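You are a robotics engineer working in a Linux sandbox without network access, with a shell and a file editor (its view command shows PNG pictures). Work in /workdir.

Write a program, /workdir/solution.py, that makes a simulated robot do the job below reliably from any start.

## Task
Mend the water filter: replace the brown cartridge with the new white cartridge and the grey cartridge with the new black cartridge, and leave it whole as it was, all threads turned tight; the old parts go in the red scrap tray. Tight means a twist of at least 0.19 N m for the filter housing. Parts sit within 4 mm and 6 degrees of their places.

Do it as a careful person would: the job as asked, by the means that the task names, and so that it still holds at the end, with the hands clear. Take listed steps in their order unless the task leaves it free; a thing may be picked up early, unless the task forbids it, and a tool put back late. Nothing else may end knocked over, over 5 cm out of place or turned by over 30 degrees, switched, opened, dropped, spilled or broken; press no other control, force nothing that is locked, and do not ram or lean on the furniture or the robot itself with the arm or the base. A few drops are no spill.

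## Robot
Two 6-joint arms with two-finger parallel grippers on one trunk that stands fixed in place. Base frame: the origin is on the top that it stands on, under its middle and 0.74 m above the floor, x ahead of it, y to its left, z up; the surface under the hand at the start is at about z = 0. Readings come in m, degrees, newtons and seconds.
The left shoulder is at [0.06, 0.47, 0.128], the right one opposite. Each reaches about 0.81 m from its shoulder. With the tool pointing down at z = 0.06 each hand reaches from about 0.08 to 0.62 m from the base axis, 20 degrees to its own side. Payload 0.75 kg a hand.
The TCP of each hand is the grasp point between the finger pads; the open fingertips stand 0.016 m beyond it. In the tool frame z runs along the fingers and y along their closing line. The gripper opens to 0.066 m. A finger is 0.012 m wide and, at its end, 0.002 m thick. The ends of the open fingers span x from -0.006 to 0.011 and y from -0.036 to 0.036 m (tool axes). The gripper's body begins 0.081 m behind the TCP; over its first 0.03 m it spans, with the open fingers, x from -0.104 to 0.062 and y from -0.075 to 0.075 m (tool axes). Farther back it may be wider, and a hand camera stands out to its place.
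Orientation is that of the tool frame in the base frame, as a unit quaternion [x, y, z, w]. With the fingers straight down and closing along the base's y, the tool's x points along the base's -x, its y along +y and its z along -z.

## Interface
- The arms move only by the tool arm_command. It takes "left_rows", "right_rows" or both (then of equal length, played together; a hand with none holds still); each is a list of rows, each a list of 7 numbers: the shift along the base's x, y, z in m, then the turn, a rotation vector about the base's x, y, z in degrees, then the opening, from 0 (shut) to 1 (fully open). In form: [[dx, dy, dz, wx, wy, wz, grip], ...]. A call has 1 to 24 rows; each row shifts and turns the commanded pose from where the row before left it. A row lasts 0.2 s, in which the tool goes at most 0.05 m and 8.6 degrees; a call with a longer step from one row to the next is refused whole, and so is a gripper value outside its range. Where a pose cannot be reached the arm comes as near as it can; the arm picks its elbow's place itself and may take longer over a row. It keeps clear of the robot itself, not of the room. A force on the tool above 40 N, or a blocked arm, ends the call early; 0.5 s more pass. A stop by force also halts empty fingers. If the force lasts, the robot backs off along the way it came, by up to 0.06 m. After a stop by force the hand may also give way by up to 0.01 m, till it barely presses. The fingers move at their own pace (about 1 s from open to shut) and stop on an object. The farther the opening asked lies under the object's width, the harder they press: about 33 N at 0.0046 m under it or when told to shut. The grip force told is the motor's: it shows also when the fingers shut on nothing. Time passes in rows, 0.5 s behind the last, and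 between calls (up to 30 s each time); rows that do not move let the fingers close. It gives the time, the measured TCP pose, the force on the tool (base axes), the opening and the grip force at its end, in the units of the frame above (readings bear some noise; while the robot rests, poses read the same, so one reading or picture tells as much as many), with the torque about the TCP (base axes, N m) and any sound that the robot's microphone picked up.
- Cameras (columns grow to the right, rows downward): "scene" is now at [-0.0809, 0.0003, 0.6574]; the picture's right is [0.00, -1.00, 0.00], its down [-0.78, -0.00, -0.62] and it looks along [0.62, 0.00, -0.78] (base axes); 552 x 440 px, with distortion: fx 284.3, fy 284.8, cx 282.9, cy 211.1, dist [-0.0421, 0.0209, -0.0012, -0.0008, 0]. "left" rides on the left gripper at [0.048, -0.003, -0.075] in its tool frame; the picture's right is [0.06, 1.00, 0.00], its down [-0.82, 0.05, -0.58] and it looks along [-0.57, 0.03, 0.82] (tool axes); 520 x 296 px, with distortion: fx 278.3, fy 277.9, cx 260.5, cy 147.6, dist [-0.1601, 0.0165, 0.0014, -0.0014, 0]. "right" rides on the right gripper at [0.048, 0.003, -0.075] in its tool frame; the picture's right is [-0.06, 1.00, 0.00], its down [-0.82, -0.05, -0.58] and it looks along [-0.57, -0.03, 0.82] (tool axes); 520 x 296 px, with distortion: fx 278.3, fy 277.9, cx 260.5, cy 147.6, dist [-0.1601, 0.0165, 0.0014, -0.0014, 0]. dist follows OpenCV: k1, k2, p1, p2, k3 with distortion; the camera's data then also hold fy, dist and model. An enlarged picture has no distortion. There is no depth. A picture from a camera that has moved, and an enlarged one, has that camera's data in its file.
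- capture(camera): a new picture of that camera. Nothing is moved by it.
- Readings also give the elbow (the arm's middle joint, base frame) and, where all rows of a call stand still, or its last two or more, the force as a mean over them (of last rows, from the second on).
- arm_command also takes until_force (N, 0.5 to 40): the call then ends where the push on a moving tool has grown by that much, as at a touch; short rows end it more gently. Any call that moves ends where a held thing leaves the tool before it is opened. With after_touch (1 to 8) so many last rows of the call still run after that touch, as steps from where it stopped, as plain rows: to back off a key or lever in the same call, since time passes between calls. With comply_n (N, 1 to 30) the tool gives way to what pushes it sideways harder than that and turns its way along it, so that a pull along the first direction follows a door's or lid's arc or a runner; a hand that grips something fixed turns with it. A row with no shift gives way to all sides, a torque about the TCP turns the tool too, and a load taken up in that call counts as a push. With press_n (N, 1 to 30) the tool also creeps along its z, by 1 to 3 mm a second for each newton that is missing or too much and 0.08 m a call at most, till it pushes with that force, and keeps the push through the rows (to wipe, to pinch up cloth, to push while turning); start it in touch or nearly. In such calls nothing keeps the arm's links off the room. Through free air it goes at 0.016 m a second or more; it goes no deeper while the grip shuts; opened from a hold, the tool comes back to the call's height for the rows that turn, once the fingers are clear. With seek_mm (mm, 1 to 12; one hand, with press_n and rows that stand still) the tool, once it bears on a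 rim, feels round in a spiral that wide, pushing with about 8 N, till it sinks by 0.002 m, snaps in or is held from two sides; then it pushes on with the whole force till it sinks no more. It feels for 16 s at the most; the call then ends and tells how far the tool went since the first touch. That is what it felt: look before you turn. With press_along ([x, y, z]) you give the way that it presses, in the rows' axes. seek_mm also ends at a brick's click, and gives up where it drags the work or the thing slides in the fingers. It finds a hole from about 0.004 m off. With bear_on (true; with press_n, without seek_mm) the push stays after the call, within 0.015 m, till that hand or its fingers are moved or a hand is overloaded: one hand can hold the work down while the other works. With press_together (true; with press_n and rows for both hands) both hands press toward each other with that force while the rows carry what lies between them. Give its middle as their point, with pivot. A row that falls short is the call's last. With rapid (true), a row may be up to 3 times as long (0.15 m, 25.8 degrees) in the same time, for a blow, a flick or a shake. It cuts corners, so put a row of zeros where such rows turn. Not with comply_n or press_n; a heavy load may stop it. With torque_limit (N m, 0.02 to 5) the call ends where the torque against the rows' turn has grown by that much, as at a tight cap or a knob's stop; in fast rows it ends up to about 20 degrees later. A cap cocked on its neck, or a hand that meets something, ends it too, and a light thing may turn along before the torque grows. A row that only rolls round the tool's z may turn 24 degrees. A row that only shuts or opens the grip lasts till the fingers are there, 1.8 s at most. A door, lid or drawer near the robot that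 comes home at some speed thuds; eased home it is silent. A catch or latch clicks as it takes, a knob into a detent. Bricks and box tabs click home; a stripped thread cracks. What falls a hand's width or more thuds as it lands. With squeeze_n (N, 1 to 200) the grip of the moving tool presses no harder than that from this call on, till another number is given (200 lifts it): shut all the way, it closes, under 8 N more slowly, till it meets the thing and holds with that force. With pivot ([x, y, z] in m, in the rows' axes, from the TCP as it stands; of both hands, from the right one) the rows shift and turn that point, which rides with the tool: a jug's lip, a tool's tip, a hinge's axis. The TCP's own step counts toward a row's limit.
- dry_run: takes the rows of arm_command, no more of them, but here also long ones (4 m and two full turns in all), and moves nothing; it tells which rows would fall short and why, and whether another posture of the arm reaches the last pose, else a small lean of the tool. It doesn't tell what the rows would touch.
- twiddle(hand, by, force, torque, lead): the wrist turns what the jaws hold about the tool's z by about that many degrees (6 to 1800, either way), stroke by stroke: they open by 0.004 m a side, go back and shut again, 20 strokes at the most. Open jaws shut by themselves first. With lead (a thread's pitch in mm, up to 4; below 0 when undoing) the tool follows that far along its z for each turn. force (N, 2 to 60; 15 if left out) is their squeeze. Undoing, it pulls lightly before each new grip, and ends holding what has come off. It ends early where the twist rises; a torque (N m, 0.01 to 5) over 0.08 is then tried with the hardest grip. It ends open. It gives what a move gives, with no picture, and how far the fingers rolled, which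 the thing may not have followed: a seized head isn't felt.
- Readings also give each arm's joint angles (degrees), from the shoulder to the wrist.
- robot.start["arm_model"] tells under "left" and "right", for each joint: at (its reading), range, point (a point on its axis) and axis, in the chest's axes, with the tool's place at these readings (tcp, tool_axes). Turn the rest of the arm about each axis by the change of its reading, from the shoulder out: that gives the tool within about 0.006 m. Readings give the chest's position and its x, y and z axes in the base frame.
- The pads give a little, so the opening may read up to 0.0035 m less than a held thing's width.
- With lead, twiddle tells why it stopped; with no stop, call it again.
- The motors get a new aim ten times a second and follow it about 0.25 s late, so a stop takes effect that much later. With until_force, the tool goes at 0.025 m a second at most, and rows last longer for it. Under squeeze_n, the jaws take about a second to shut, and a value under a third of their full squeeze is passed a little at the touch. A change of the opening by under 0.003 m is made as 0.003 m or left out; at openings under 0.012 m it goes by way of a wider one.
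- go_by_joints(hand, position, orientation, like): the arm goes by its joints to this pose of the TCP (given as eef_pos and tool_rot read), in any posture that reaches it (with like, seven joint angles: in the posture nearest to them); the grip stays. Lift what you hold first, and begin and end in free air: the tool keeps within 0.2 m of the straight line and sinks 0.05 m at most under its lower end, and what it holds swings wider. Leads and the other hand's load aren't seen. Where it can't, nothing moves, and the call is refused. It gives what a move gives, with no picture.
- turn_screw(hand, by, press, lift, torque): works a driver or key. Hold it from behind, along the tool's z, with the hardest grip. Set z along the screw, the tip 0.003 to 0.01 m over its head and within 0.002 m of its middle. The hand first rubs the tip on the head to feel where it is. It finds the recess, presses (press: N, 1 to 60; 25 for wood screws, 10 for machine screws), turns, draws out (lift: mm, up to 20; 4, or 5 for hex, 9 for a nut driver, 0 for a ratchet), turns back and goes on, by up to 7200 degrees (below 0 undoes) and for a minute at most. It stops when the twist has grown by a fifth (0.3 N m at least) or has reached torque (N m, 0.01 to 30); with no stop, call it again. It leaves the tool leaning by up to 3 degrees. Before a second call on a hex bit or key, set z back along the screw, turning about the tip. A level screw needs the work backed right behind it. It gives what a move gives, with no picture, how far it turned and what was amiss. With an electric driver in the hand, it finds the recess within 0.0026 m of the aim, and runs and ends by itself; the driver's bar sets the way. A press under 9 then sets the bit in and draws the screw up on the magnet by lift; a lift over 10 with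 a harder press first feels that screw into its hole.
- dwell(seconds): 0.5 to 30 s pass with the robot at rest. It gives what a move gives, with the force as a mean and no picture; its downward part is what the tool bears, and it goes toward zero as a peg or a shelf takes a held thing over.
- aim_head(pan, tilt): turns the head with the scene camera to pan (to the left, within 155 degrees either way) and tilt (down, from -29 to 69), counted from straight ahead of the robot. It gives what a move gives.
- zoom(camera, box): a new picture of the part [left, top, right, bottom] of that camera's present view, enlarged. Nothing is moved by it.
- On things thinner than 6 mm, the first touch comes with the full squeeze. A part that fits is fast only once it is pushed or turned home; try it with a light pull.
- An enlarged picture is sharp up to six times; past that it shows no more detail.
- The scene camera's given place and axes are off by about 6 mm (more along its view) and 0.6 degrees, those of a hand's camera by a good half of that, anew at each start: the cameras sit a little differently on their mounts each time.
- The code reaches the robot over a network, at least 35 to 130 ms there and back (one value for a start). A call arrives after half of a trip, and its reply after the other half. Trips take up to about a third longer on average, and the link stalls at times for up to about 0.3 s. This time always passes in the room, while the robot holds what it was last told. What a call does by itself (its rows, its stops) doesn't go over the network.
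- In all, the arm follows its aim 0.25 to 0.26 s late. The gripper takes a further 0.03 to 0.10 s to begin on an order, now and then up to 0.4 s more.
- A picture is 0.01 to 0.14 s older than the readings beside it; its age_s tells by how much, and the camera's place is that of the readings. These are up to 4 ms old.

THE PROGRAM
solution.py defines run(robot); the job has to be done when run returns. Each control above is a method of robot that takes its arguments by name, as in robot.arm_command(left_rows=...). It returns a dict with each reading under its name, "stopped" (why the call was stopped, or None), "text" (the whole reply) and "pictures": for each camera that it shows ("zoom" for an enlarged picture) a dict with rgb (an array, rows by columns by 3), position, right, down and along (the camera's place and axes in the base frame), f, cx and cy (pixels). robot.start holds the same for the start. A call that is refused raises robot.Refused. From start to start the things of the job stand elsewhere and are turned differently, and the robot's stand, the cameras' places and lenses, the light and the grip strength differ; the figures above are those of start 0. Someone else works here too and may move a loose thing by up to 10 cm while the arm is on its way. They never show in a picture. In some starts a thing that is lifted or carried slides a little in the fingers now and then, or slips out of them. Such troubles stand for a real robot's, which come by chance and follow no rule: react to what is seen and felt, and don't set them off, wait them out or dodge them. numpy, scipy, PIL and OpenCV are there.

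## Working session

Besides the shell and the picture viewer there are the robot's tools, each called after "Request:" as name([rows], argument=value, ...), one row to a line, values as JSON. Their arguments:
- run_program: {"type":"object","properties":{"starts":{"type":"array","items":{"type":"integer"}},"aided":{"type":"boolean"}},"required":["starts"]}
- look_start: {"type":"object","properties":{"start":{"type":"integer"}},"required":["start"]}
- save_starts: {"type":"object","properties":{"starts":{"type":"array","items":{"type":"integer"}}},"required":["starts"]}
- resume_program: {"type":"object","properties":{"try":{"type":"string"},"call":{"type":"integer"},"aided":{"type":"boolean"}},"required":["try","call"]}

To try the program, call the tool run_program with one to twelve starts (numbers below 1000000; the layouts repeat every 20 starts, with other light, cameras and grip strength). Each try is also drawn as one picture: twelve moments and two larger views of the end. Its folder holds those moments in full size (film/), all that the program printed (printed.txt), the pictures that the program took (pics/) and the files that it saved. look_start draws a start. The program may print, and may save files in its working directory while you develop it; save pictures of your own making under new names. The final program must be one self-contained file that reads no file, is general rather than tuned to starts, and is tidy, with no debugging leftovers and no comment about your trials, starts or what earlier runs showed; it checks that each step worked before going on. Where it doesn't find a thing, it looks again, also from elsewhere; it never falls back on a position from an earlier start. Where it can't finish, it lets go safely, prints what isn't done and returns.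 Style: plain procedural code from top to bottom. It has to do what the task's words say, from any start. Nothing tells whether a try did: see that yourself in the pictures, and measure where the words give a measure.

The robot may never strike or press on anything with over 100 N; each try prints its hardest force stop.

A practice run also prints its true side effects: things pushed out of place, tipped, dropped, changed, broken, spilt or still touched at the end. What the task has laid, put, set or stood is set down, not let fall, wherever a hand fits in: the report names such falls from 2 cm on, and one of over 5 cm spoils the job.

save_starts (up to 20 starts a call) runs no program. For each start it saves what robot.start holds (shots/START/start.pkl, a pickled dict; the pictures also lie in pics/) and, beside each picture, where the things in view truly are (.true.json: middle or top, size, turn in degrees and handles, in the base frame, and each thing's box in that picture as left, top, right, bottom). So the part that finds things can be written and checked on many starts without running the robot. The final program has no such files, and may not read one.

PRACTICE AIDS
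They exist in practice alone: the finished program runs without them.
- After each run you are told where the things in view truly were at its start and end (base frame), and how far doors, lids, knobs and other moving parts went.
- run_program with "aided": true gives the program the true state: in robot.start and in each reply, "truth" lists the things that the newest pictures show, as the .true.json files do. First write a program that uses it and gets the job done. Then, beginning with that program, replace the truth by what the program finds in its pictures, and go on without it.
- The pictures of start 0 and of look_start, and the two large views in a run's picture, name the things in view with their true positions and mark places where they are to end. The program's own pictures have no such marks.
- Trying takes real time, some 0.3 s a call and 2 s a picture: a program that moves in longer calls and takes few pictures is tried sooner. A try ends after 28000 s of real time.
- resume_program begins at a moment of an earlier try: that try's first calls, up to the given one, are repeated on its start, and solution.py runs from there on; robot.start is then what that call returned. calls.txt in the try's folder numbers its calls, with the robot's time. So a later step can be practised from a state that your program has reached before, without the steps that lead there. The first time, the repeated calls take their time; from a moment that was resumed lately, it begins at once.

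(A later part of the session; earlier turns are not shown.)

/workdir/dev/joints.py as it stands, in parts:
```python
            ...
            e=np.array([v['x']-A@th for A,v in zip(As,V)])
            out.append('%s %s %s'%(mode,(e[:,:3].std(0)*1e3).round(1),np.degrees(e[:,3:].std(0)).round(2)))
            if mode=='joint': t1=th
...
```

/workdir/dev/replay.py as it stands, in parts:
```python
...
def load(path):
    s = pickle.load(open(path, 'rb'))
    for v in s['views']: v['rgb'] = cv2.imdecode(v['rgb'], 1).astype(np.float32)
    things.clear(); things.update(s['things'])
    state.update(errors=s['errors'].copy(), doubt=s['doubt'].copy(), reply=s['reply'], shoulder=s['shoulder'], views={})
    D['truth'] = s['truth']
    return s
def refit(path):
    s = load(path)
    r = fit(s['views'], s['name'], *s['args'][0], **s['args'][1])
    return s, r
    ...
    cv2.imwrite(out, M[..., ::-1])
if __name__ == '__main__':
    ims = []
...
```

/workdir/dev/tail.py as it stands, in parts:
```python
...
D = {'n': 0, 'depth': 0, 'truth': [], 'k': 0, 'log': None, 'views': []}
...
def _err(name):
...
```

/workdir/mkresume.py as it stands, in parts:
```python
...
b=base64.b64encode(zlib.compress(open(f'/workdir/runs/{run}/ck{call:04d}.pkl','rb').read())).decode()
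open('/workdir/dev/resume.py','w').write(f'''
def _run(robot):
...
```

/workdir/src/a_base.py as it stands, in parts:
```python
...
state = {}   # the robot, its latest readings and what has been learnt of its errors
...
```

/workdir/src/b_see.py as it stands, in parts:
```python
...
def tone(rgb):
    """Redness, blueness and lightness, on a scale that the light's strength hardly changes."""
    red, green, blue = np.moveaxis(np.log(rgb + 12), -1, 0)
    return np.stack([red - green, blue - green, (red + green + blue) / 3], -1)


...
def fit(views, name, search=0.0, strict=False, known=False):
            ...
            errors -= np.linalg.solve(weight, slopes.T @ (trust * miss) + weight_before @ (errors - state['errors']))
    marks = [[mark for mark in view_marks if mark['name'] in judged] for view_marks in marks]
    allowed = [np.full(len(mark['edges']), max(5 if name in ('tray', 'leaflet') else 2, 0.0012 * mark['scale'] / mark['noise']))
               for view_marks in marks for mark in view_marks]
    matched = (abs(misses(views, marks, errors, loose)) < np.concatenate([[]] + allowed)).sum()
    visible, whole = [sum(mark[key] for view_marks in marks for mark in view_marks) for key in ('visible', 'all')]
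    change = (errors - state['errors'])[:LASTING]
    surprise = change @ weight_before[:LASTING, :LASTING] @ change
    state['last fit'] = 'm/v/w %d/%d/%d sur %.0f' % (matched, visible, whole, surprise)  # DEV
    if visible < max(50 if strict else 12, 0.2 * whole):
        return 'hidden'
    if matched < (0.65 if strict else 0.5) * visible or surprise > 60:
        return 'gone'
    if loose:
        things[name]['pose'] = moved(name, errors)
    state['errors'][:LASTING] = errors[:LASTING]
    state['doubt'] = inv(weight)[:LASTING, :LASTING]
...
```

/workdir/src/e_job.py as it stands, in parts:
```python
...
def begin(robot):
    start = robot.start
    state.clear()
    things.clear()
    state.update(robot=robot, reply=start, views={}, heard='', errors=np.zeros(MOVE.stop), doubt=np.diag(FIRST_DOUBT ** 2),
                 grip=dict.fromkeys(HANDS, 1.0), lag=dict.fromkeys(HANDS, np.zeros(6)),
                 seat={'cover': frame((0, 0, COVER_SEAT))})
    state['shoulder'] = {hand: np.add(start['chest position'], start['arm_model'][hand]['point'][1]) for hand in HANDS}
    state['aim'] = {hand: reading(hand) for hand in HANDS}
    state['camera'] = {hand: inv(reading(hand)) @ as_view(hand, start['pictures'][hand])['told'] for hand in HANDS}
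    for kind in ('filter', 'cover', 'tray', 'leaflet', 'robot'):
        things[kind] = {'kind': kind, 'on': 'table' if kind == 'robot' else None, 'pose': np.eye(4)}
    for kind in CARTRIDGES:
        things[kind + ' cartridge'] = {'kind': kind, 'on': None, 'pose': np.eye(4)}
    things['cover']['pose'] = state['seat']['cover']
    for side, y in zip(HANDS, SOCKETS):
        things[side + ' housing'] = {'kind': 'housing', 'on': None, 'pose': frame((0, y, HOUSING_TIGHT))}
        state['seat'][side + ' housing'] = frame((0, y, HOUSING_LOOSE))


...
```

```bash
cd /workdir && for s in 0 1 3; do grep -A1 "> inspect" runs/027_start$s/log.txt | grep -o "FIT.*" | head -0; grep "FIT" runs/027_start$s/log.txt | grep -E "(cover|housing|cartridge) (left|right) " | sed 's/  */ /g; s/cartridge//; s/c=\[[^]]*\]//; s/cpu.*//; s/tyaw=.*//; s/m\/v\/w//' | awk -v s=$s '{print s, $0}' | cut -c1-140; done | awk '{ n=0; for(i=1;i<=NF;i++) if ($i ~ /^[0-9]+\/[0-9]+\/[0-9]+$/) {split($i,a,"/"); r=a[1]/(a[2]+0.001)}; if (r<0.85) print r, $0 }' | head -60; grep -c "> inspect" runs/027_start*/log.txt
```

```text
0.749997 0  FIT029 cover left ['left', 'sceneZ'] -> seen  192/256/405 sur 2  tilt=0.3 yaw=179.6 ERR=[-0.1 -2.5 1.6] ttilt=0 
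0.806445 0  FIT058 left housing left ['left'] -> seen  100/124/189 sur 0  tilt=0.4 ERR=[ 2.8 -1.8 -0.2] ttilt=0 
0.719993 0  FIT085 right housing right ['right'] -> seen  72/100/166 sur 0  tilt=10.5 ERR=[-1.2 -5.4 -3.1] ttilt=1 
0.77872 0  FIT092 right housing right ['right', 'sceneZ'] -> seen  183/235/383 sur 7  tilt=10.8 ERR=[ 6.4 -3.3 -5.2] ttilt=11 
0.82352 0  FIT109 brown  left ['left'] -> seen  70/85/154 sur 0  tilt=0.5 ERR=[ 2.7 -1.3 0.3] ttilt=0 
0.833326 0  FIT137 white  left ['left', 'sceneZ'] -> seen  100/120/166 sur 0  tilt=0.9 ERR=[ 2.7 -1.4 -0.3] ttilt=0 
0.815782 0  FIT138 white  left ['left', 'sceneZ'] -> seen  93/114/163 sur 0  tilt=0.8 ERR=[ 3. -1.1 -0.7] ttilt=1 
0.768589 0  FIT139 white  left ['left', 'sceneZ'] -> seen  93/121/164 sur 0  tilt=0.4 ERR=[ 4.4 -0.5 -0.5] ttilt=2 
0.822908 0  FIT140 white  left ['left', 'sceneZ'] -> seen  79/96/155 sur 0  tilt=2.1 ERR=[ 3.3 -0.2 0.3] ttilt=1 
0.726308 0  FIT158 grey  right ['right'] -> seen  69/95/164 sur 0  tilt=2.5 ERR=[ 2.3 -0.3 0.5] ttilt=2 
0.829451 0  FIT207 left housing left ['left'] -> seen  107/129/197 sur 0  tilt=0.7 ERR=[ 2.2 -1.1 0.2] ttilt=1 
0.7912 0  FIT237 right housing right ['right'] -> seen  72/91/166 sur 0  tilt=11.5 ERR=[-2.2 -5.7 -4.3] ttilt=0 
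0.830982 0  FIT238 right housing right ['right', 'sceneZ'] -> seen  177/213/383 sur 0  tilt=10.9 ERR=[ 5.5 -0.6 -2.5] ttilt=11 
0.810216 0  FIT239 right housing right ['right', 'sceneZ'] -> seen  222/274/388 sur 3  tilt=0.4 ERR=[ 4.6 -1. -2.9] ttilt=0 
0.77642 0  FIT240 right housing right ['right', 'sceneZ'] -> seen  191/246/386 sur 1  tilt=0.3 ERR=[ 5. -0.7 -3.9] ttilt=0 
0.749997 0  FIT241 right housing right ['right', 'sceneZ'] -> seen  177/236/369 sur 1  tilt=0.7 ERR=[ 4. -0.8 -4.1] ttilt=1 
0.837941 0  FIT268 cover left ['left', 'sceneZ'] -> seen  212/253/372 sur 0  tilt=0.1 yaw=-0.0 ERR=[ 2.7 -0.9 0.3] ttilt=0 
0.805144 1  FIT029 cover right ['right', 'sceneZ'] -> seen  219/272/428 sur 1  tilt=0.3 yaw=-60.1 ERR=[ 3.8 0.2 -0.1] ttilt=0 
0.642851 1  FIT058 left housing right ['right'] -> seen  63/98/177 sur 0  tilt=12.2 ERR=[-2.1 -5.2 -3.8] ttilt=0 
0.74729 1  FIT064 left housing right ['right', 'sceneZ'] -> seen  207/277/402 sur 12  tilt=12.2 ERR=[ 8.9 0.5 -3. ] ttilt=12 
0.742182 1  FIT085 right housing right ['right'] -> seen  95/128/225 sur 0  tilt=16.1 ERR=[-4.4 -6.6 1.1] ttilt=2 
0.559998 1  FIT092 right housing right ['right', 'sceneZ'] -> seen  168/300/433 sur 8  tilt=7.8 ERR=[ 1.8 2.3 -3.5] ttilt=18 
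0.841406 1  FIT124 brown  right ['right', 'sceneZ'] -> seen  191/227/317 sur 1  tilt=0.3 ERR=[ 5.7 -0.4 0.4] ttilt=1 
0.571422 1  FIT224 left housing right ['right'] -> seen  48/84/215 sur 0  tilt=2.1 ERR=[ 8.1 0.2 -1.6] ttilt=0 
0.766914 1  FIT225 left housing right ['right', 'sceneZ'] -> seen  204/266/399 sur 8  tilt=3.0 ERR=[ 6. 2. -4.3] ttilt=3 
0.796075 1  FIT226 left housing right ['right', 'sceneZ'] -> seen  203/255/400 sur 1  tilt=0.5 ERR=[ 5.6 1.1 -4.4] ttilt=1 
0.75889 1  FIT227 left housing right ['right', 'sceneZ'] -> seen  192/253/392 sur 0  tilt=0.5 ERR=[ 5.8 1.2 -3.8] ttilt=1 
0.802466 1  FIT228 left housing right ['right', 'sceneZ'] -> seen  195/243/377 sur 0  tilt=0.9 ERR=[ 4.6 1.4 -4. ] ttilt=0 
0.766348 1  FIT257 right housing right ['right'] -> seen  82/107/199 sur 0  tilt=1.9 ERR=[ 4.9 0.4 -0.2] ttilt=0 
0.835122 1  FIT286 cover right ['right', 'sceneZ'] -> seen  233/279/402 sur 1  tilt=0.2 yaw=0.6 ERR=[ 3.3 1.6 -0.6] ttilt=0 
0.835122 1  FIT287 cover right ['right', 'sceneZ'] -> seen  233/279/402 sur 0  tilt=0.2 yaw=0.3 ERR=[ 3.2 0.8 -0.2] ttilt=0 
0.835711 1  FIT288 cover right ['right', 'sceneZ'] -> seen  234/280/413 sur 0  tilt=0.1 yaw=0.3 ERR=[ 4.3 1.4 -0.3] ttilt=0 
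0.693724 3  FIT029 cover left ['left', 'sceneZ'] -> seen  188/271/451 sur 1  tilt=1.0 yaw=179.8 ERR=[ 2.1 -7.7 1.3] ttilt=1 
0.636355 3  FIT058 left housing left ['left'] -> seen  49/77/204 sur 0  tilt=0.8 ERR=[-0.6 -4.8 -0.7] ttilt=1 
0.837298 3  FIT064 left housing left ['left', 'sceneZ'] -> seen  211/252/408 sur 0  tilt=0.6 ERR=[ 0.4 -4.1 0.2] ttilt=1 
0.429996 3  FIT085 right housing right ['right'] -> gone  43/100/211 sur 0  tilt=0.6 ERR=[-2.9 -4.5 -0.7] ttilt=1 
0.777775 3  FIT092 right housing right ['right', 'sceneZ'] -> seen  210/270/426 sur 0  tilt=1.6 ERR=[-4.6 -8.5 -2. ] ttilt=2 
0.835613 3  FIT117 brown  right ['right', 'sceneZ'] -> seen  183/219/305 sur 1  tilt=0.7 ERR=[-6.4 -5. 0.4] ttilt=1 
0.798381 3  FIT136 white  left ['left'] -> seen  99/124/149 sur 0  tilt=0.7 ERR=[ 1.7 -4.9 -0.1] ttilt=1 
0.843277 3  FIT137 white  left ['left', 'sceneZ'] -> seen  113/134/211 sur 0  tilt=0.3 ERR=[-0.4 -5.5 -0.8] ttilt=0 
0.83941 3  FIT138 white  left ['left', 'sceneZ'] -> seen  115/137/212 sur 0  tilt=0.4 ERR=[-1. -5.2 -0.3] ttilt=1 
0.813077 3  FIT140 white  left ['left', 'sceneZ'] -> seen  87/107/183 sur 0  tilt=0.1 ERR=[-0.3 -5.8 -0.2] ttilt=1 
0.823785 3  FIT166 grey  right ['right', 'sceneZ'] -> seen  187/227/318 sur 0  tilt=0.5 ERR=[-5.1 -4.8 0.2] ttilt=1 
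0.5641 3  FIT208 left housing left ['left', 'sceneZ'] -> seen  154/273/406 sur 0  tilt=10.7 ERR=[ 0.5 -5.6 -3.4] ttilt=14 
0.792154 3  FIT209 left housing left ['left', 'sceneZ'] -> seen  202/255/406 sur 0  tilt=3.6 ERR=[-0.7 -6. 0.1] ttilt=4 
0.747079 3  FIT210 left housing left ['left', 'sceneZ'] -> seen  192/257/385 sur 0  tilt=0.5 ERR=[-1.3 -5.2 -0.4] ttilt=0 
0.777289 3  FIT211 left housing left ['left', 'sceneZ'] -> seen  178/229/371 sur 0  tilt=0.5 ERR=[-1.4 -5.6 -0.4] ttilt=0 
0.536836 3  FIT247 right housing right ['right'] -> seen  51/95/204 sur 0  tilt=2.5 ERR=[-4.4 -9.2 -0.8] ttilt=0 
0.782255 3  FIT248 right housing right ['right', 'sceneZ'] -> seen  194/248/408 sur 14  tilt=2.1 ERR=[ 1.1 -5.7 -4.7] ttilt=2 
0.791997 3  FIT249 right housing right ['right', 'sceneZ'] -> seen  198/250/409 sur 1  tilt=0.4 ERR=[ 0.6 -5.1 -3.3] ttilt=1 
0.704915 3  FIT250 right housing right ['right', 'sceneZ'] -> seen  172/244/403 sur 1  tilt=0.4 ERR=[ 0.6 -5.2 -3.5] ttilt=1 
0.714909 3  FIT251 right housing right ['right', 'sceneZ'] -> seen  163/228/362 sur 0  tilt=1.0 ERR=[ 0.9 -5.5 -5.7] ttilt=1 
0.77777 3  FIT287 cover left ['left'] -> seen  77/99/213 sur 0  tilt=0.6 yaw=179.7 ERR=[ 0.9 -4.7 -0.6] ttilt=0 
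0.84758 3  FIT289 cover left ['left', 'sceneZ'] -> seen  228/269/420 sur 0  tilt=0.1 yaw=-0.7 ERR=[-0.7 -5.3 0. ] ttilt=0 
runs/027_start0/log.txt:35
runs/027_start1/log.txt:36
runs/027_start3/log.txt:35
```

```bash
cd /workdir && python3 dev/replay.py 027_start0 238 239 241 | cut -c1-200; grep -n -B3 -A42 "FIT237" runs/027_start0/log.txt | sed 's/  */ /g' | cut -c1-210
```

```text
FIT001 right housing right ['right', 'sceneZ'] -> seen m/v/w 177/213/383 sur 0 c=[0.3395 0.0234 0.2405] tilt=10.9 ERR=[ 5.5 -0.6 -2.5] ttilt=11 tyaw=53.0 cpu 1.7
FIT002 right housing right ['right', 'sceneZ'] -> seen m/v/w 222/274/388 sur 3 c=[0.3336 0.021  0.2421] tilt=0.4 ERR=[ 4.6 -1.  -2.9] ttilt=0 tyaw=52.0 cpu 1.9
FIT003 right housing right ['right', 'sceneZ'] -> seen m/v/w 177/236/369 sur 1 c=[0.333  0.0182 0.1209] tilt=0.7 ERR=[ 4.  -0.8 -4.1] ttilt=1 tyaw=51.0 cpu 2.0
1389- #669 arm_c r t=972.3 n=1 d [-1.1 -2.3 2.4] [ 0. -0.3 -0.2] p [ 0.4845 -0.2677 0.163 ] F [5.7, 1.3, -4.3] T [0.03, 0.13, 0.04] o 0.0385 
1390- #670 arm_c r t=973.5 n=3 d [ 0.5 1.5 19.9] [ 0. -0.3 0. ] p [ 0.4857 -0.2675 0.1801] F [0.3, -0.3, -8.2] T [0.08, -0.23, -0.08] o 0.0385 
1391- > inspect right right housing (call 670)
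1392: FIT237 right housing right ['right'] -> seen m/v/w 72/91/166 sur 0 c=[ 0.4858 -0.2727 0.1137] tilt=11.5 ERR=[-2.2 -5.7 -4.3] ttilt=0 tyaw=76.0 cpu 0.5
1393- < inspect cpu 0.5 True c=[ 0.4858 -0.2727 0.1137] tilt=11.5 ERR=[-2.2 -5.7 -4.3] ttilt=0 tyaw=76.0
1394- < pick cpu 1.5 c=[ 0.4858 -0.2727 0.1137] tilt=11.5 ERR=[-2.2 -5.7 -4.3] ttilt=0 tyaw=76.0
1395- > put right right housing seat (call 671)
1396- > carry right right housing seat (call 671)
1397- > travel right 0.003 (call 671)
1398- #672 arm_c r t=978.9 n=10 d [-186.2 154.9 162.6] [ 7.6 -10.7 -25.4] p [ 0.298 -0.1113 0.3598] F [-2.7, -9.3, -8.8] T [0.15, 0.03, 0.12] o 0.0385 
1399- #673 arm_c r t=979.6 n=1 d [-2.5 -7.4 -6.8] [ 1.3 1.9 -0.3] p [ 0.2969 -0.1112 0.3489] F [2.7, 10.5, 5.7] T [-0.21, -0.01, -0.12] o 0.0385 
1400- #674 arm_c r t=980.4 n=1 d [-1.3 -7.2 3.5] [1.2 0.3 0.2] p [ 0.2975 -0.1177 0.3504] F [2.1, 11.7, 6.5] T [-0.22, 0.05, -0.16] o 0.0385 
1401- #675 arm_c r t=981.9 n=5 d [ 29.8 137.3 -47.2] [-1. 0. 0.2] p [0.3249 0.0102 0.3078] F [-3.8, -14.6, -9.4] T [0.21, 0.04, 0.13] o 0.0385 
1402- #676 arm_c r t=982.7 n=1 d [-0.1 2.9 4.8] [ 0.2 -0.4 -0.2] p [0.3257 0.0146 0.3113] F [-5.0, -16.3, -9.1] T [0.2, 0.02, 0.15] o 0.0385 
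1403- < travel cpu 2.3 
1404- < carry cpu 2.3 c=[0.3333 0.0203 0.2408] tilt=0.2 ERR=[-0.7 -3.7 -2.2] ttilt=11 tyaw=53.0
1405- > seat right right housing (call 676)
1406- > inspect right right housing (call 676)
1407- FIT238 right housing right ['right', 'sceneZ'] -> seen m/v/w 177/213/383 sur 0 c=[0.3395 0.0234 0.2405] tilt=10.9 ERR=[ 5.5 -0.6 -2.5] ttilt=11 tyaw=53.0 cpu 0.9
1408- < inspect cpu 0.9 True c=[0.3395 0.0234 0.2405] tilt=10.9 ERR=[ 5.5 -0.6 -2.5] ttilt=11 tyaw=53.0
1409- #679 arm_c r t=984.7 n=2 d [7.4 1.5 2.2] [-4.5 10.2 -1.2] p [0.3316 0.0165 0.3152] F [-5.9, -18.1, -12.1] T [0.13, -0.12, 0.02] o 0.0385 
1410- #680 arm_c r t=985.4 n=1 d [-0.8 -1.2 -0.8] [-0.1 1. 0.1] p [0.331 0.0166 0.3144] F [-5.6, -13.9, -10.6] T [0.18, -0.15, 0.03] o 0.0385 
1411- > inspect right right housing (call 680)
1412- FIT239 right housing right ['right', 'sceneZ'] -> seen m/v/w 222/274/388 sur 3 c=[0.3336 0.021 0.2421] tilt=0.4 ERR=[ 4.6 -1. -2.9] ttilt=0 tyaw=52.0 cpu 0.9
1413- < inspect cpu 1.0 True c=[0.3336 0.021 0.2421] tilt=0.4 ERR=[ 4.6 -1. -2.9] ttilt=0 tyaw=52.0
1414- #683 arm_c r t=987.9 n=4 d [ -4. -4. -14.4] [ 0.9 -0.9 0.2] p [0.3308 0.0169 0.2806] F [7.5, 19.9, 8.1] T [-0.16, 0.17, -0.06] o 0.0385 
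1415- #684 arm_c r t=988.9 n=2 d [-1. -2.1 9.5] [ 0.9 -1. -0.1] p [0.3296 0.0154 0.2877] F [5.3, 9.1, -0.8] T [0.19, 0.0, 0.08] o 0.0385 
1416- #685 arm_c r t=989.7 n=1 d [ 0.4 -0.5 3.1] [0.4 0.3 0.2] p [0.3294 0.0149 0.2913] F [-1.5, -1.7, -8.7] T [0.19, -0.13, 0.07] o 0.0385 
1417- #686 arm_c r t=991.0 n=4 d [ 0.5 -0.7 -26.7] [-0.4 0.2 0.3] p [0.3286 0.0148 0.2665] F [6.1, 19.0, 4.8] T [-0.19, 0.15, -0.06] o 0.0385 
1418- #687 arm_c r t=992.4 n=4 d [ -0.9 -0. -23.9] [-0.4 -0.3 0.1] p [0.3294 0.0131 0.2446] F [7.1, 18.3, 6.0] T [-0.16, 0.13, -0.09] o 0.0385 
1419- #688 arm_c r t=993.1 n=1 d [ 1.7 5.4 -12.2] [-0.7 0.3 -0. ] p [0.3295 0.0145 0.2436] F [-1.6, -4.6, -3.8] T [0.07, 0.02, 0.03] o 0.0385 
1420- #689 arm_c r t=993.9 n=1 d [ 0.8 0.7 -2.4] [-0.3 0.2 -0.1] p [0.3295 0.0147 0.2437] F [0.9, 2.0, 1.9] T [-0.19, 0.16, -0.11] o 0.0385 
1421- #690 arm_c r t=994.6 n=1 d [ 1.5 0.1 -2.4] [-0.5 0.2 -0.1] p [0.3293 0.0141 0.2439] F [-5.9, -15.2, -7.0] T [0.17, -0.1, 0.05] o 0.0385 
1422- #691 arm_c r t=995.4 n=1 d [ 0.3 1.5 -2.6] [-0. -0. -0.] p [0.3299 0.0147 0.2417] F [-5.7, -14.7, -6.8] T [-0.05, -0.02, -0.03] o 0.0385 
1423- #692 arm_c r t=996.8 n=4 d [ -1.9 -0.5 -20.4] [ 0.5 -0.2 0.3] p [0.3305 0.0151 0.2169] F [4.1, 8.9, 4.1] T [-0.2, 0.14, -0.07] o 0.0385 
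1424- > inspect right right housing (call 692)
1425- FIT240 right housing right ['right', 'sceneZ'] -> seen m/v/w 191/246/386 sur 1 c=[0.334 0.0173 0.1431] tilt=0.3 ERR=[ 5. -0.7 -3.9] ttilt=0 tyaw=51.0 cpu 1.0
1426- < inspect cpu 1.1 True c=[0.334 0.0173 0.1431] tilt=0.3 ERR=[ 5. -0.7 -3.9] ttilt=0 tyaw=51.0
1427- #695 arm_c r t=998.8 n=1 d [-1.4 2.3 6.6] [ 0.9 -0.1 0.4] p [0.3294 0.0163 0.2166] F [-0.3, -1.8, -4.6] T [-0.11, 0.0, -0.02] o 0.0385 
1428- > lower right (call 695)
1429- #696 arm_c r t=999.5 n=1 d [ 0. 0. -6.2] [-0. -0. 0.1] p [0.3293 0.0188 0.2159] F [4.2, 11.7, 3.6] T [-0.26, 0.06, -0.11] o 0.0385 
1430- #697 arm_c r t=1000.3 n=1 d [ 0.1 0. -6. ] [ 0. -0. 0.] p [0.3284 0.0182 0.2085] F [3.8, 10.7, 3.1] T [-0.19, 0.15, -0.11] o 0.0385 
1431- #698 arm_c r t=1001.0 n=1 d [ 0.6 -1.1 -3.5] [-0.4 -0. -0.1] p [0.3285 0.0177 0.2059] F [2.7, 5.3, 0.5] T [0.2, -0.04, 0.1] o 0.0385 
1432- #699 arm_c r t=1001.8 n=1 d [ 0.6 -0.7 -2.9] [-0.3 0.1 -0.1] p [0.3283 0.0169 0.2023] F [3.2, 10.2, 2.9] T [-0.17, 0.16, -0.1] o 0.0385 
1433- #700 arm_c r t=1002.5 n=1 d [ 0.7 -0.2 -2.9] [-0.1 -0. -0.1] p [0.3286 0.0167 0.202 ] F [2.7, 9.8, 2.8] T [-0.17, 0.18, -0.13] o 0.0385 
1434- #701 arm_c r t=1003.3 n=1 d [ 0.1 -0. -2.9] [ 0. -0. 0.] p [0.3287 0.0168 0.2011] F [3.3, 7.8, 3.8] T [-0.2, 0.14, -0.1] o 0.0385 
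```

View /workdir/pics/z.png

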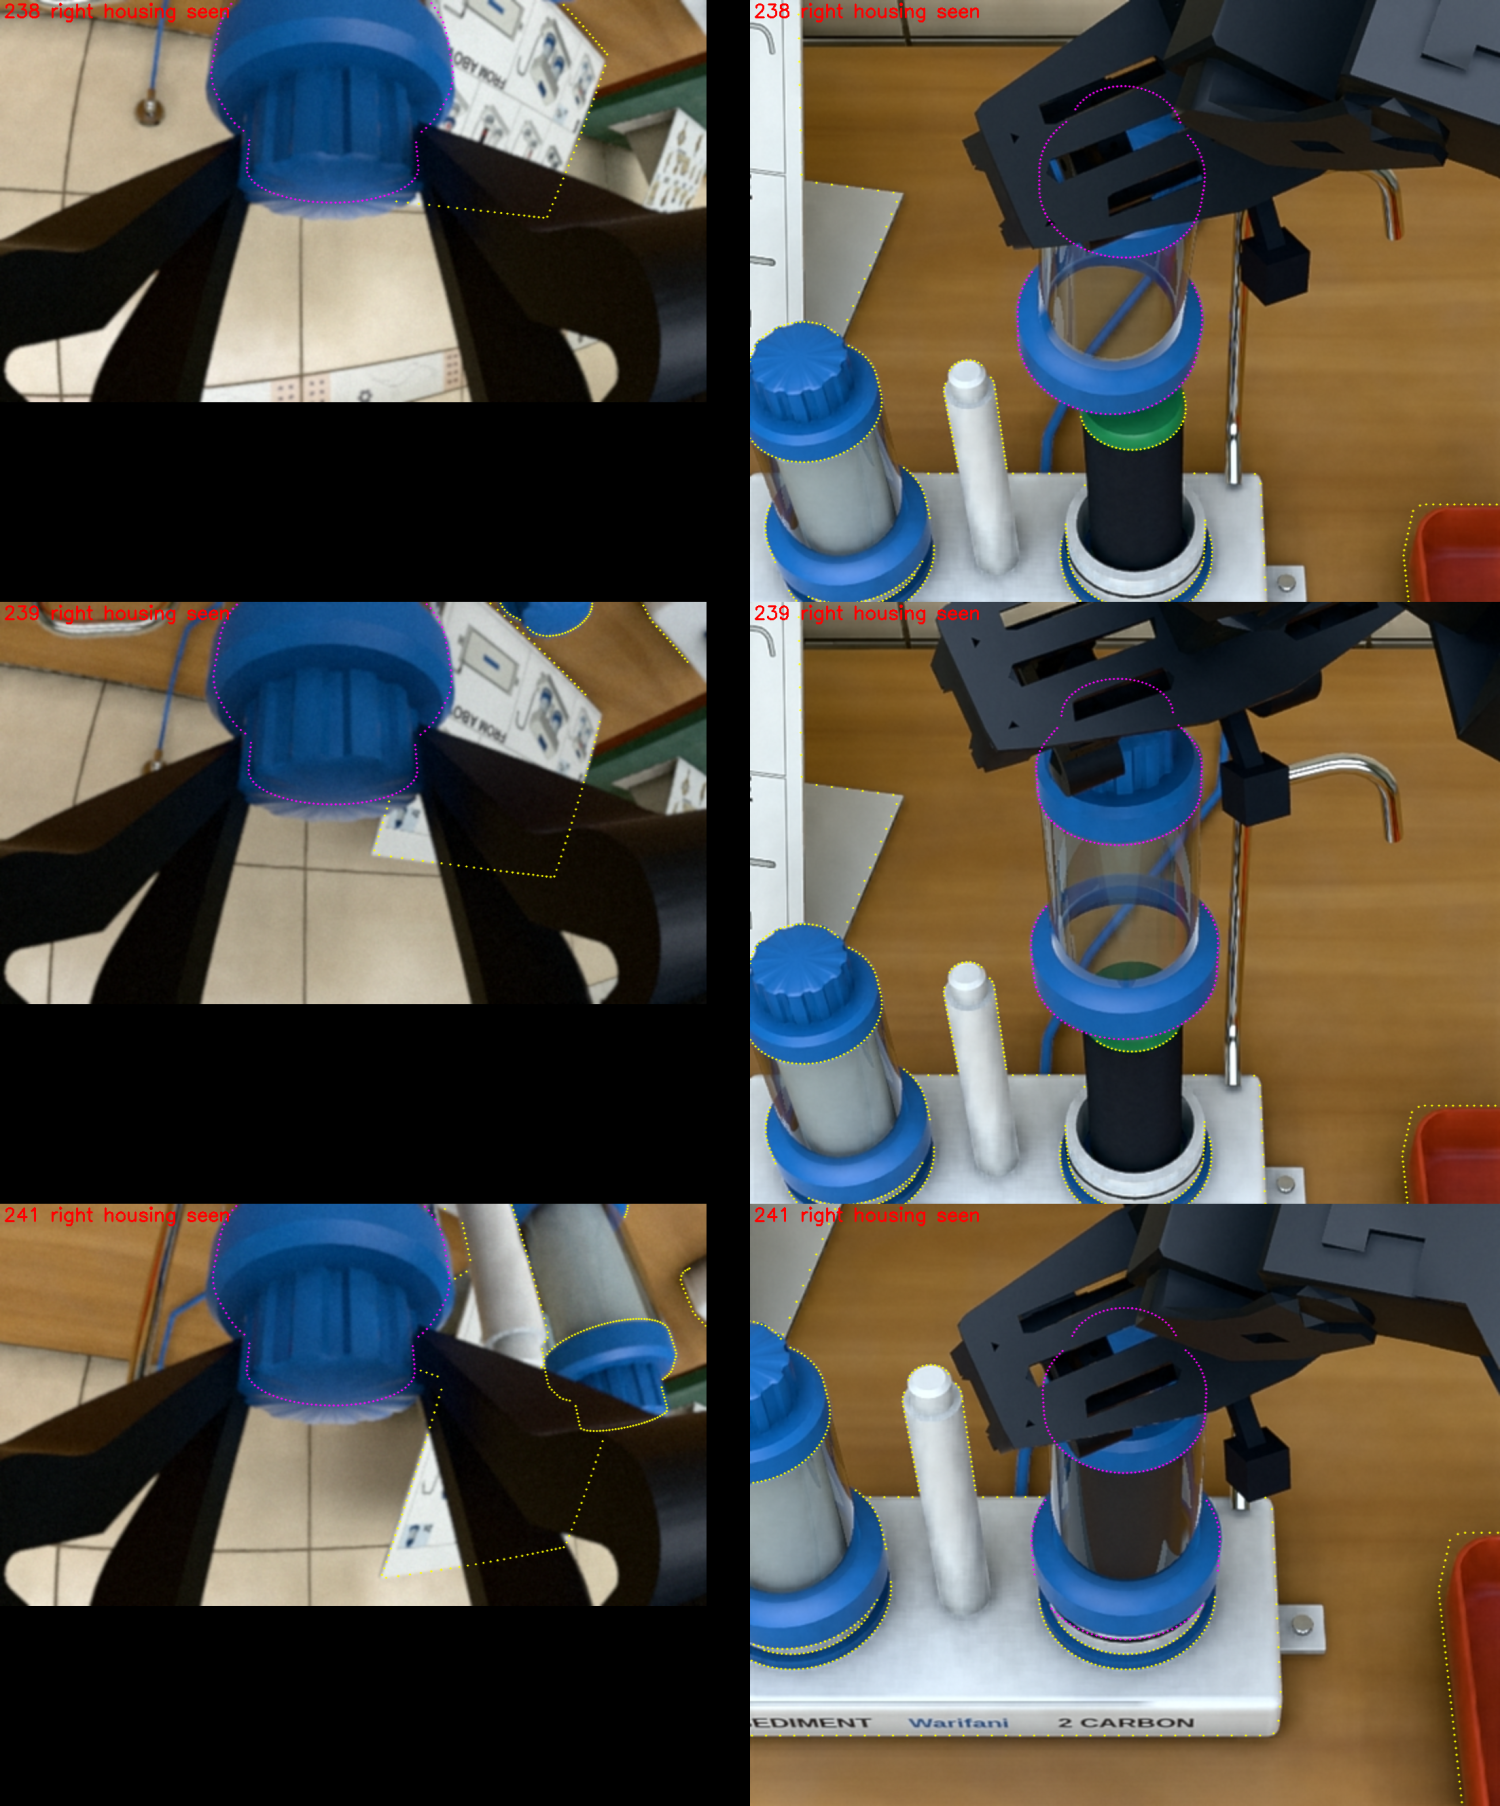

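```bash
cd /workdir && cat > /tmp/t1.py <<'EOF'
import sys; sys.argv=['x']; sys.path.insert(0,'/workdir/dev')
exec(open('/workdir/dev/replay.py').read().split("if __name__")[0])
import glob,io
D['log']=io.StringIO()
s=load('runs/027_start0/fit241.pkl')
v=s['views'][0]['rgb']
for y in range(128,165,3):
    p=v[y,245]; t=tone(p); print(y,p,(t[1]-t[0]).round(2),t[1].round(2))
_looks=looks
def mk(th):
    def looks(rgb,colour):
        if colour=='blue':
            red, blue, light = np.moveaxis(tone(rgb), -1, 0)
            return (blue - red > th) & (blue > 0.1)
        return _looks(rgb,colour)
    return looks
cases=[('027_start0',k) for k in (58,64,238,239,241,228,10,12,15)]+[('027_start1',k) for k in (64,92,225,227)]+[('027_start3',k) for k in (85,92,208,247,248,251)]
for run,k in cases:
    out=[]
    for th in (0.85,0.6,0.45):
        looks=mk(th)
        s,r=refit(f'runs/{run}/fit{k:03d}.pkl')
        e=_err(s['name'] if s['name']!='filter' else 'left housing')
        out.append('%s %s %s'%(r[0],state['last fit'][6:],e[e.find('tilt'):e.find(' tyaw')].replace('ERR=','').replace('  ',' ')))
    print(run[-1],k,s['name'][:8],' | '.join(out))
EOF
python3 /tmp/t1.py
```

```text
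128 [ 21.  70. 117.] 1.36 0.45
131 [ 27.  72. 123.] 1.24 0.47
134 [ 28.  73. 123.] 1.22 0.46
137 [ 33.  76. 126.] 1.12 0.45
140 [ 38.  79. 129.] 1.04 0.44
143 [ 47.  84. 131.] 0.89 0.4
146 [ 60.  89. 132.] 0.69 0.35
149 [ 75.  99. 137.] 0.54 0.29
152 [ 90. 109. 144.] 0.42 0.25
155 [109. 123. 156.] 0.33 0.22
158 [128. 141. 167.] 0.25 0.16
161 [153. 152. 157.] 0.02 0.03
164 [155. 141. 118.] -0.25 -0.16
0 58 left hou s 100/124/189 sur 0 tilt=0.4 [ 2.8 -1.8 -0.2] ttilt=0 | s 114/122/189 sur 0 tilt=0.5 [ 2.5 -1.6 -0.1] ttilt=0 | s 109/121/190 sur 0 tilt=0.6 [ 2.5 -1.6 -0.1] ttilt=0
0 64 left hou s 261/286/397 sur 0 tilt=0.3 [ 2.1 -1.5 -0.3] ttilt=0 | s 277/287/397 sur 0 tilt=0.3 [ 2.1 -1.4 -0.3] ttilt=0 | s 277/286/397 sur 0 tilt=0.3 [ 2. -1.4 -0.3] ttilt=0
0 238 right ho s 177/213/383 sur 0 tilt=10.9 [ 5.5 -0.6 -2.5] ttilt=11 | s 179/214/384 sur 1 tilt=11.0 [ 4.4 -0.8 -1.2] ttilt=11 | s 168/214/382 sur 2 tilt=11.2 [ 3.8 -0.6 -0.8] ttilt=11
0 239 right ho s 222/274/388 sur 3 tilt=0.4 [ 4.6 -1. -2.9] ttilt=0 | s 231/276/390 sur 2 tilt=0.3 [ 3.7 -1.4 -1.7] ttilt=0 | s 236/274/389 sur 2 tilt=0.2 [ 3. -1.6 -0.6] ttilt=0
0 241 right ho s 177/236/369 sur 1 tilt=0.7 [ 4. -0.8 -4.1] ttilt=1 | s 162/213/371 sur 1 tilt=1.0 [ 2.7 -1.3 -2.2] ttilt=1 | s 164/210/369 sur 1 tilt=0.9 [ 2.1 -1.5 -0.8] ttilt=1
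0 228 left hou s 131/137/184 sur 0 tilt=0.1 [ 2.2 -1.3 0. ] ttilt=0 | s 131/137/183 sur 0 tilt=0.1 [ 2.2 -1.3 -0. ] ttilt=0 | s 131/137/184 sur 0 tilt=0.1 [ 2.3 -1.3 -0. ] ttilt=0
0 10 filter s 98/131/381 sur 1 tilt=0.0 [-0.4 -4.3 0. ] ttilt=0 | s 101/132/381 sur 1 tilt=0.0 [-0.3 -4.3 0. ] ttilt=0 | s 99/130/379 sur 1 tilt=0.0 [-0.4 -4.3 0. ] ttilt=0
0 12 filter s 179/184/229 sur 2 tilt=0.0 [-0.6 -4.5 0. ] ttilt=0 | s 179/184/229 sur 2 tilt=0.0 [-0.6 -4.5 0. ] ttilt=0 | s 179/183/229 sur 2 tilt=0.0 [-0.6 -4.5 0. ] ttilt=0
0 15 filter s 137/175/230 sur 1 tilt=0.0 [ 1.2 -2.2 0. ] ttilt=0 | s 136/174/230 sur 1 tilt=0.0 [ 1.2 -2.3 0. ] ttilt=0 | s 135/174/230 sur 1 tilt=0.0 [ 1.2 -2.3 0. ] ttilt=0
1 64 left hou s 207/277/402 sur 12 tilt=12.2 [ 8.9 0.5 -3. ] ttilt=12 | s 240/274/404 sur 7 tilt=12.2 [ 8.4 1.1 -1.8] ttilt=12 | s 246/275/403 sur 3 tilt=12.2 [ 7.5 1.3 -1. ] ttilt=12
1 92 right ho s 168/300/433 sur 8 tilt=7.8 [ 1.8 2.3 -3.5] ttilt=18 | s 180/288/423 sur 4 tilt=11.7 [ 3.7 1.6 -1.9] ttilt=18 | s 269/282/411 sur 1 tilt=18.0 [ 6.3 -0.5 0.8] ttilt=18
1 225 left hou s 204/266/399 sur 8 tilt=3.0 [ 6.  2. -4.3] ttilt=3 | s 234/261/402 sur 3 tilt=2.8 [ 5.  1.7 -2.8] ttilt=3 | s 236/259/401 sur 1 tilt=2.7 [ 4.  1.5 -1.2] ttilt=3
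1 227 left hou s 192/253/392 sur 0 tilt=0.5 [ 5.8 1.2 -3.8] ttilt=1 | s 220/246/395 sur 1 tilt=0.5 [ 5.6 0.9 -2.5] ttilt=1 | s 220/245/395 sur 6 tilt=0.6 [ 4.8 0.6 -0.5] ttilt=1
3 85 right ho g 43/100/211 sur 0 tilt=0.6 [-2.9 -4.5 -0.7] ttilt=1 | s 63/101/201 sur 0 tilt=7.8 [-5.1 -9.2 -2.8] ttilt=1 | s 87/94/217 sur 0 tilt=0.2 [-2.7 -4.9 -0.1] ttilt=1
3 92 right ho s 210/270/426 sur 0 tilt=1.6 [-4.6 -8.5 -2. ] ttilt=2 | s 223/271/426 sur 0 tilt=1.5 [-4.6 -8.4 -2.2] ttilt=2 | s 232/270/426 sur 1 tilt=1.5 [-4.6 -8.4 -2.3] ttilt=2
3 208 left hou s 154/273/406 sur 0 tilt=10.7 [ 0.5 -5.6 -3.4] ttilt=14 | s 230/263/413 sur 0 tilt=13.9 [-0.7 -6. -0. ] ttilt=14 | s 242/267/412 sur 0 tilt=13.9 [-0.9 -6.1 0.2] ttilt=14
3 247 right ho s 51/95/204 sur 0 tilt=2.5 [-4.4 -9.2 -0.8] ttilt=0 | s 62/96/179 sur 0 tilt=21.3 [ 7.6 -11.1 -0.1] ttilt=0 | s 70/107/185 sur 0 tilt=11.6 [-14.9 -6.8 -1.3] ttilt=0
3 248 right ho s 194/248/408 sur 14 tilt=2.1 [ 1.1 -5.7 -4.7] ttilt=2 | s 212/245/409 sur 4 tilt=1.9 [-0.6 -5.9 -2.2] ttilt=2 | s 220/241/410 sur 0 tilt=1.8 [-2. -6. -0.1] ttilt=2
3 251 right ho s 163/228/362 sur 0 tilt=1.0 [ 0.9 -5.5 -5.7] ttilt=1 | s 171/211/367 sur 2 tilt=0.9 [-0.8 -5.8 -2.3] ttilt=1 | s 167/205/371 sur 7 tilt=1.0 [-1.9 -6.2 0.4] ttilt=1
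```

```bash
cd /workdir && ls shots | tr '\n' ' '; cat > /tmp/t2.py <<'EOF'
import sys,pickle,glob,numpy as np
def tone(rgb):
    red, green, blue = np.moveaxis(np.log(rgb + 12.), -1, 0)
    return np.stack([red - green, blue - green, (red + green + blue) / 3], -1)
for f in sorted(glob.glob('/workdir/shots/*/start.pkl'),key=lambda p:int(p.split('/')[-2])):
    s=pickle.load(open(f,'rb')); out=[]
    for c in ('scene','left','right'):
        t=tone(s['pictures'][c]['rgb'].astype(float)).reshape(-1,3)
        m=(t[:,2]>np.percentile(t[:,2],85))&(abs(t[:,0])<0.25)&(abs(t[:,1])<0.4)
        d=t[m,1]-t[m,0]
        out.append('%5.2f %5.2f'%(np.percentile(d,50),np.percentile(d,95)) if m.sum()>100 else '   -     - ')
    print(f.split('/')[-2],' | '.join(out))
EOF
python3 /tmp/t2.py
```

```text
0 1 10 11 12 13 14 15 16 17 18 19 2 3 4 5 6 7 8 9 0 -0.16  0.11 | -0.04  0.03 | -0.21  0.05
1 -0.13 -0.02 | -0.11 -0.06 | -0.00  0.04
2 -0.09 -0.00 |  0.01  0.04 |  0.01  0.06
3 -0.23 -0.06 | -0.13 -0.10 | -0.18 -0.13
4 -0.16 -0.03 | -0.15  0.07 | -0.03  0.01
5 -0.20  0.01 |  0.13  0.17 | -0.00  0.04
6 -0.22 -0.10 | -0.04  0.02 | -0.27 -0.02
7 -0.12  0.01 |  0.02  0.06 | -0.03  0.02
8 -0.11  0.01 | -0.07 -0.02 | -0.07 -0.02
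9 -0.17  0.02 | -0.03  0.02 | -0.06 -0.01
10 -0.10  0.03 | -0.05  0.01 | -0.27 -0.03
11 -0.20 -0.08 |  0.05  0.09 | -0.04  0.00
12 -0.13  0.00 | -0.10 -0.05 | -0.06 -0.00
13 -0.19 -0.05 | -0.23 -0.02 | -0.01  0.03
14 -0.16 -0.03 | -0.09 -0.04 | -0.07 -0.03
15 -0.16 -0.03 |  0.03  0.09 |  0.00  0.06
16 -0.22 -0.07 | -0.14 -0.10 | -0.07 -0.03
17 -0.16 -0.02 | -0.06 -0.03 | -0.07 -0.02
18 -0.16 -0.04 | -0.05 -0.00 | -0.01  0.05
19 -0.26 -0.15 | -0.05  0.00 | -0.09 -0.05
```

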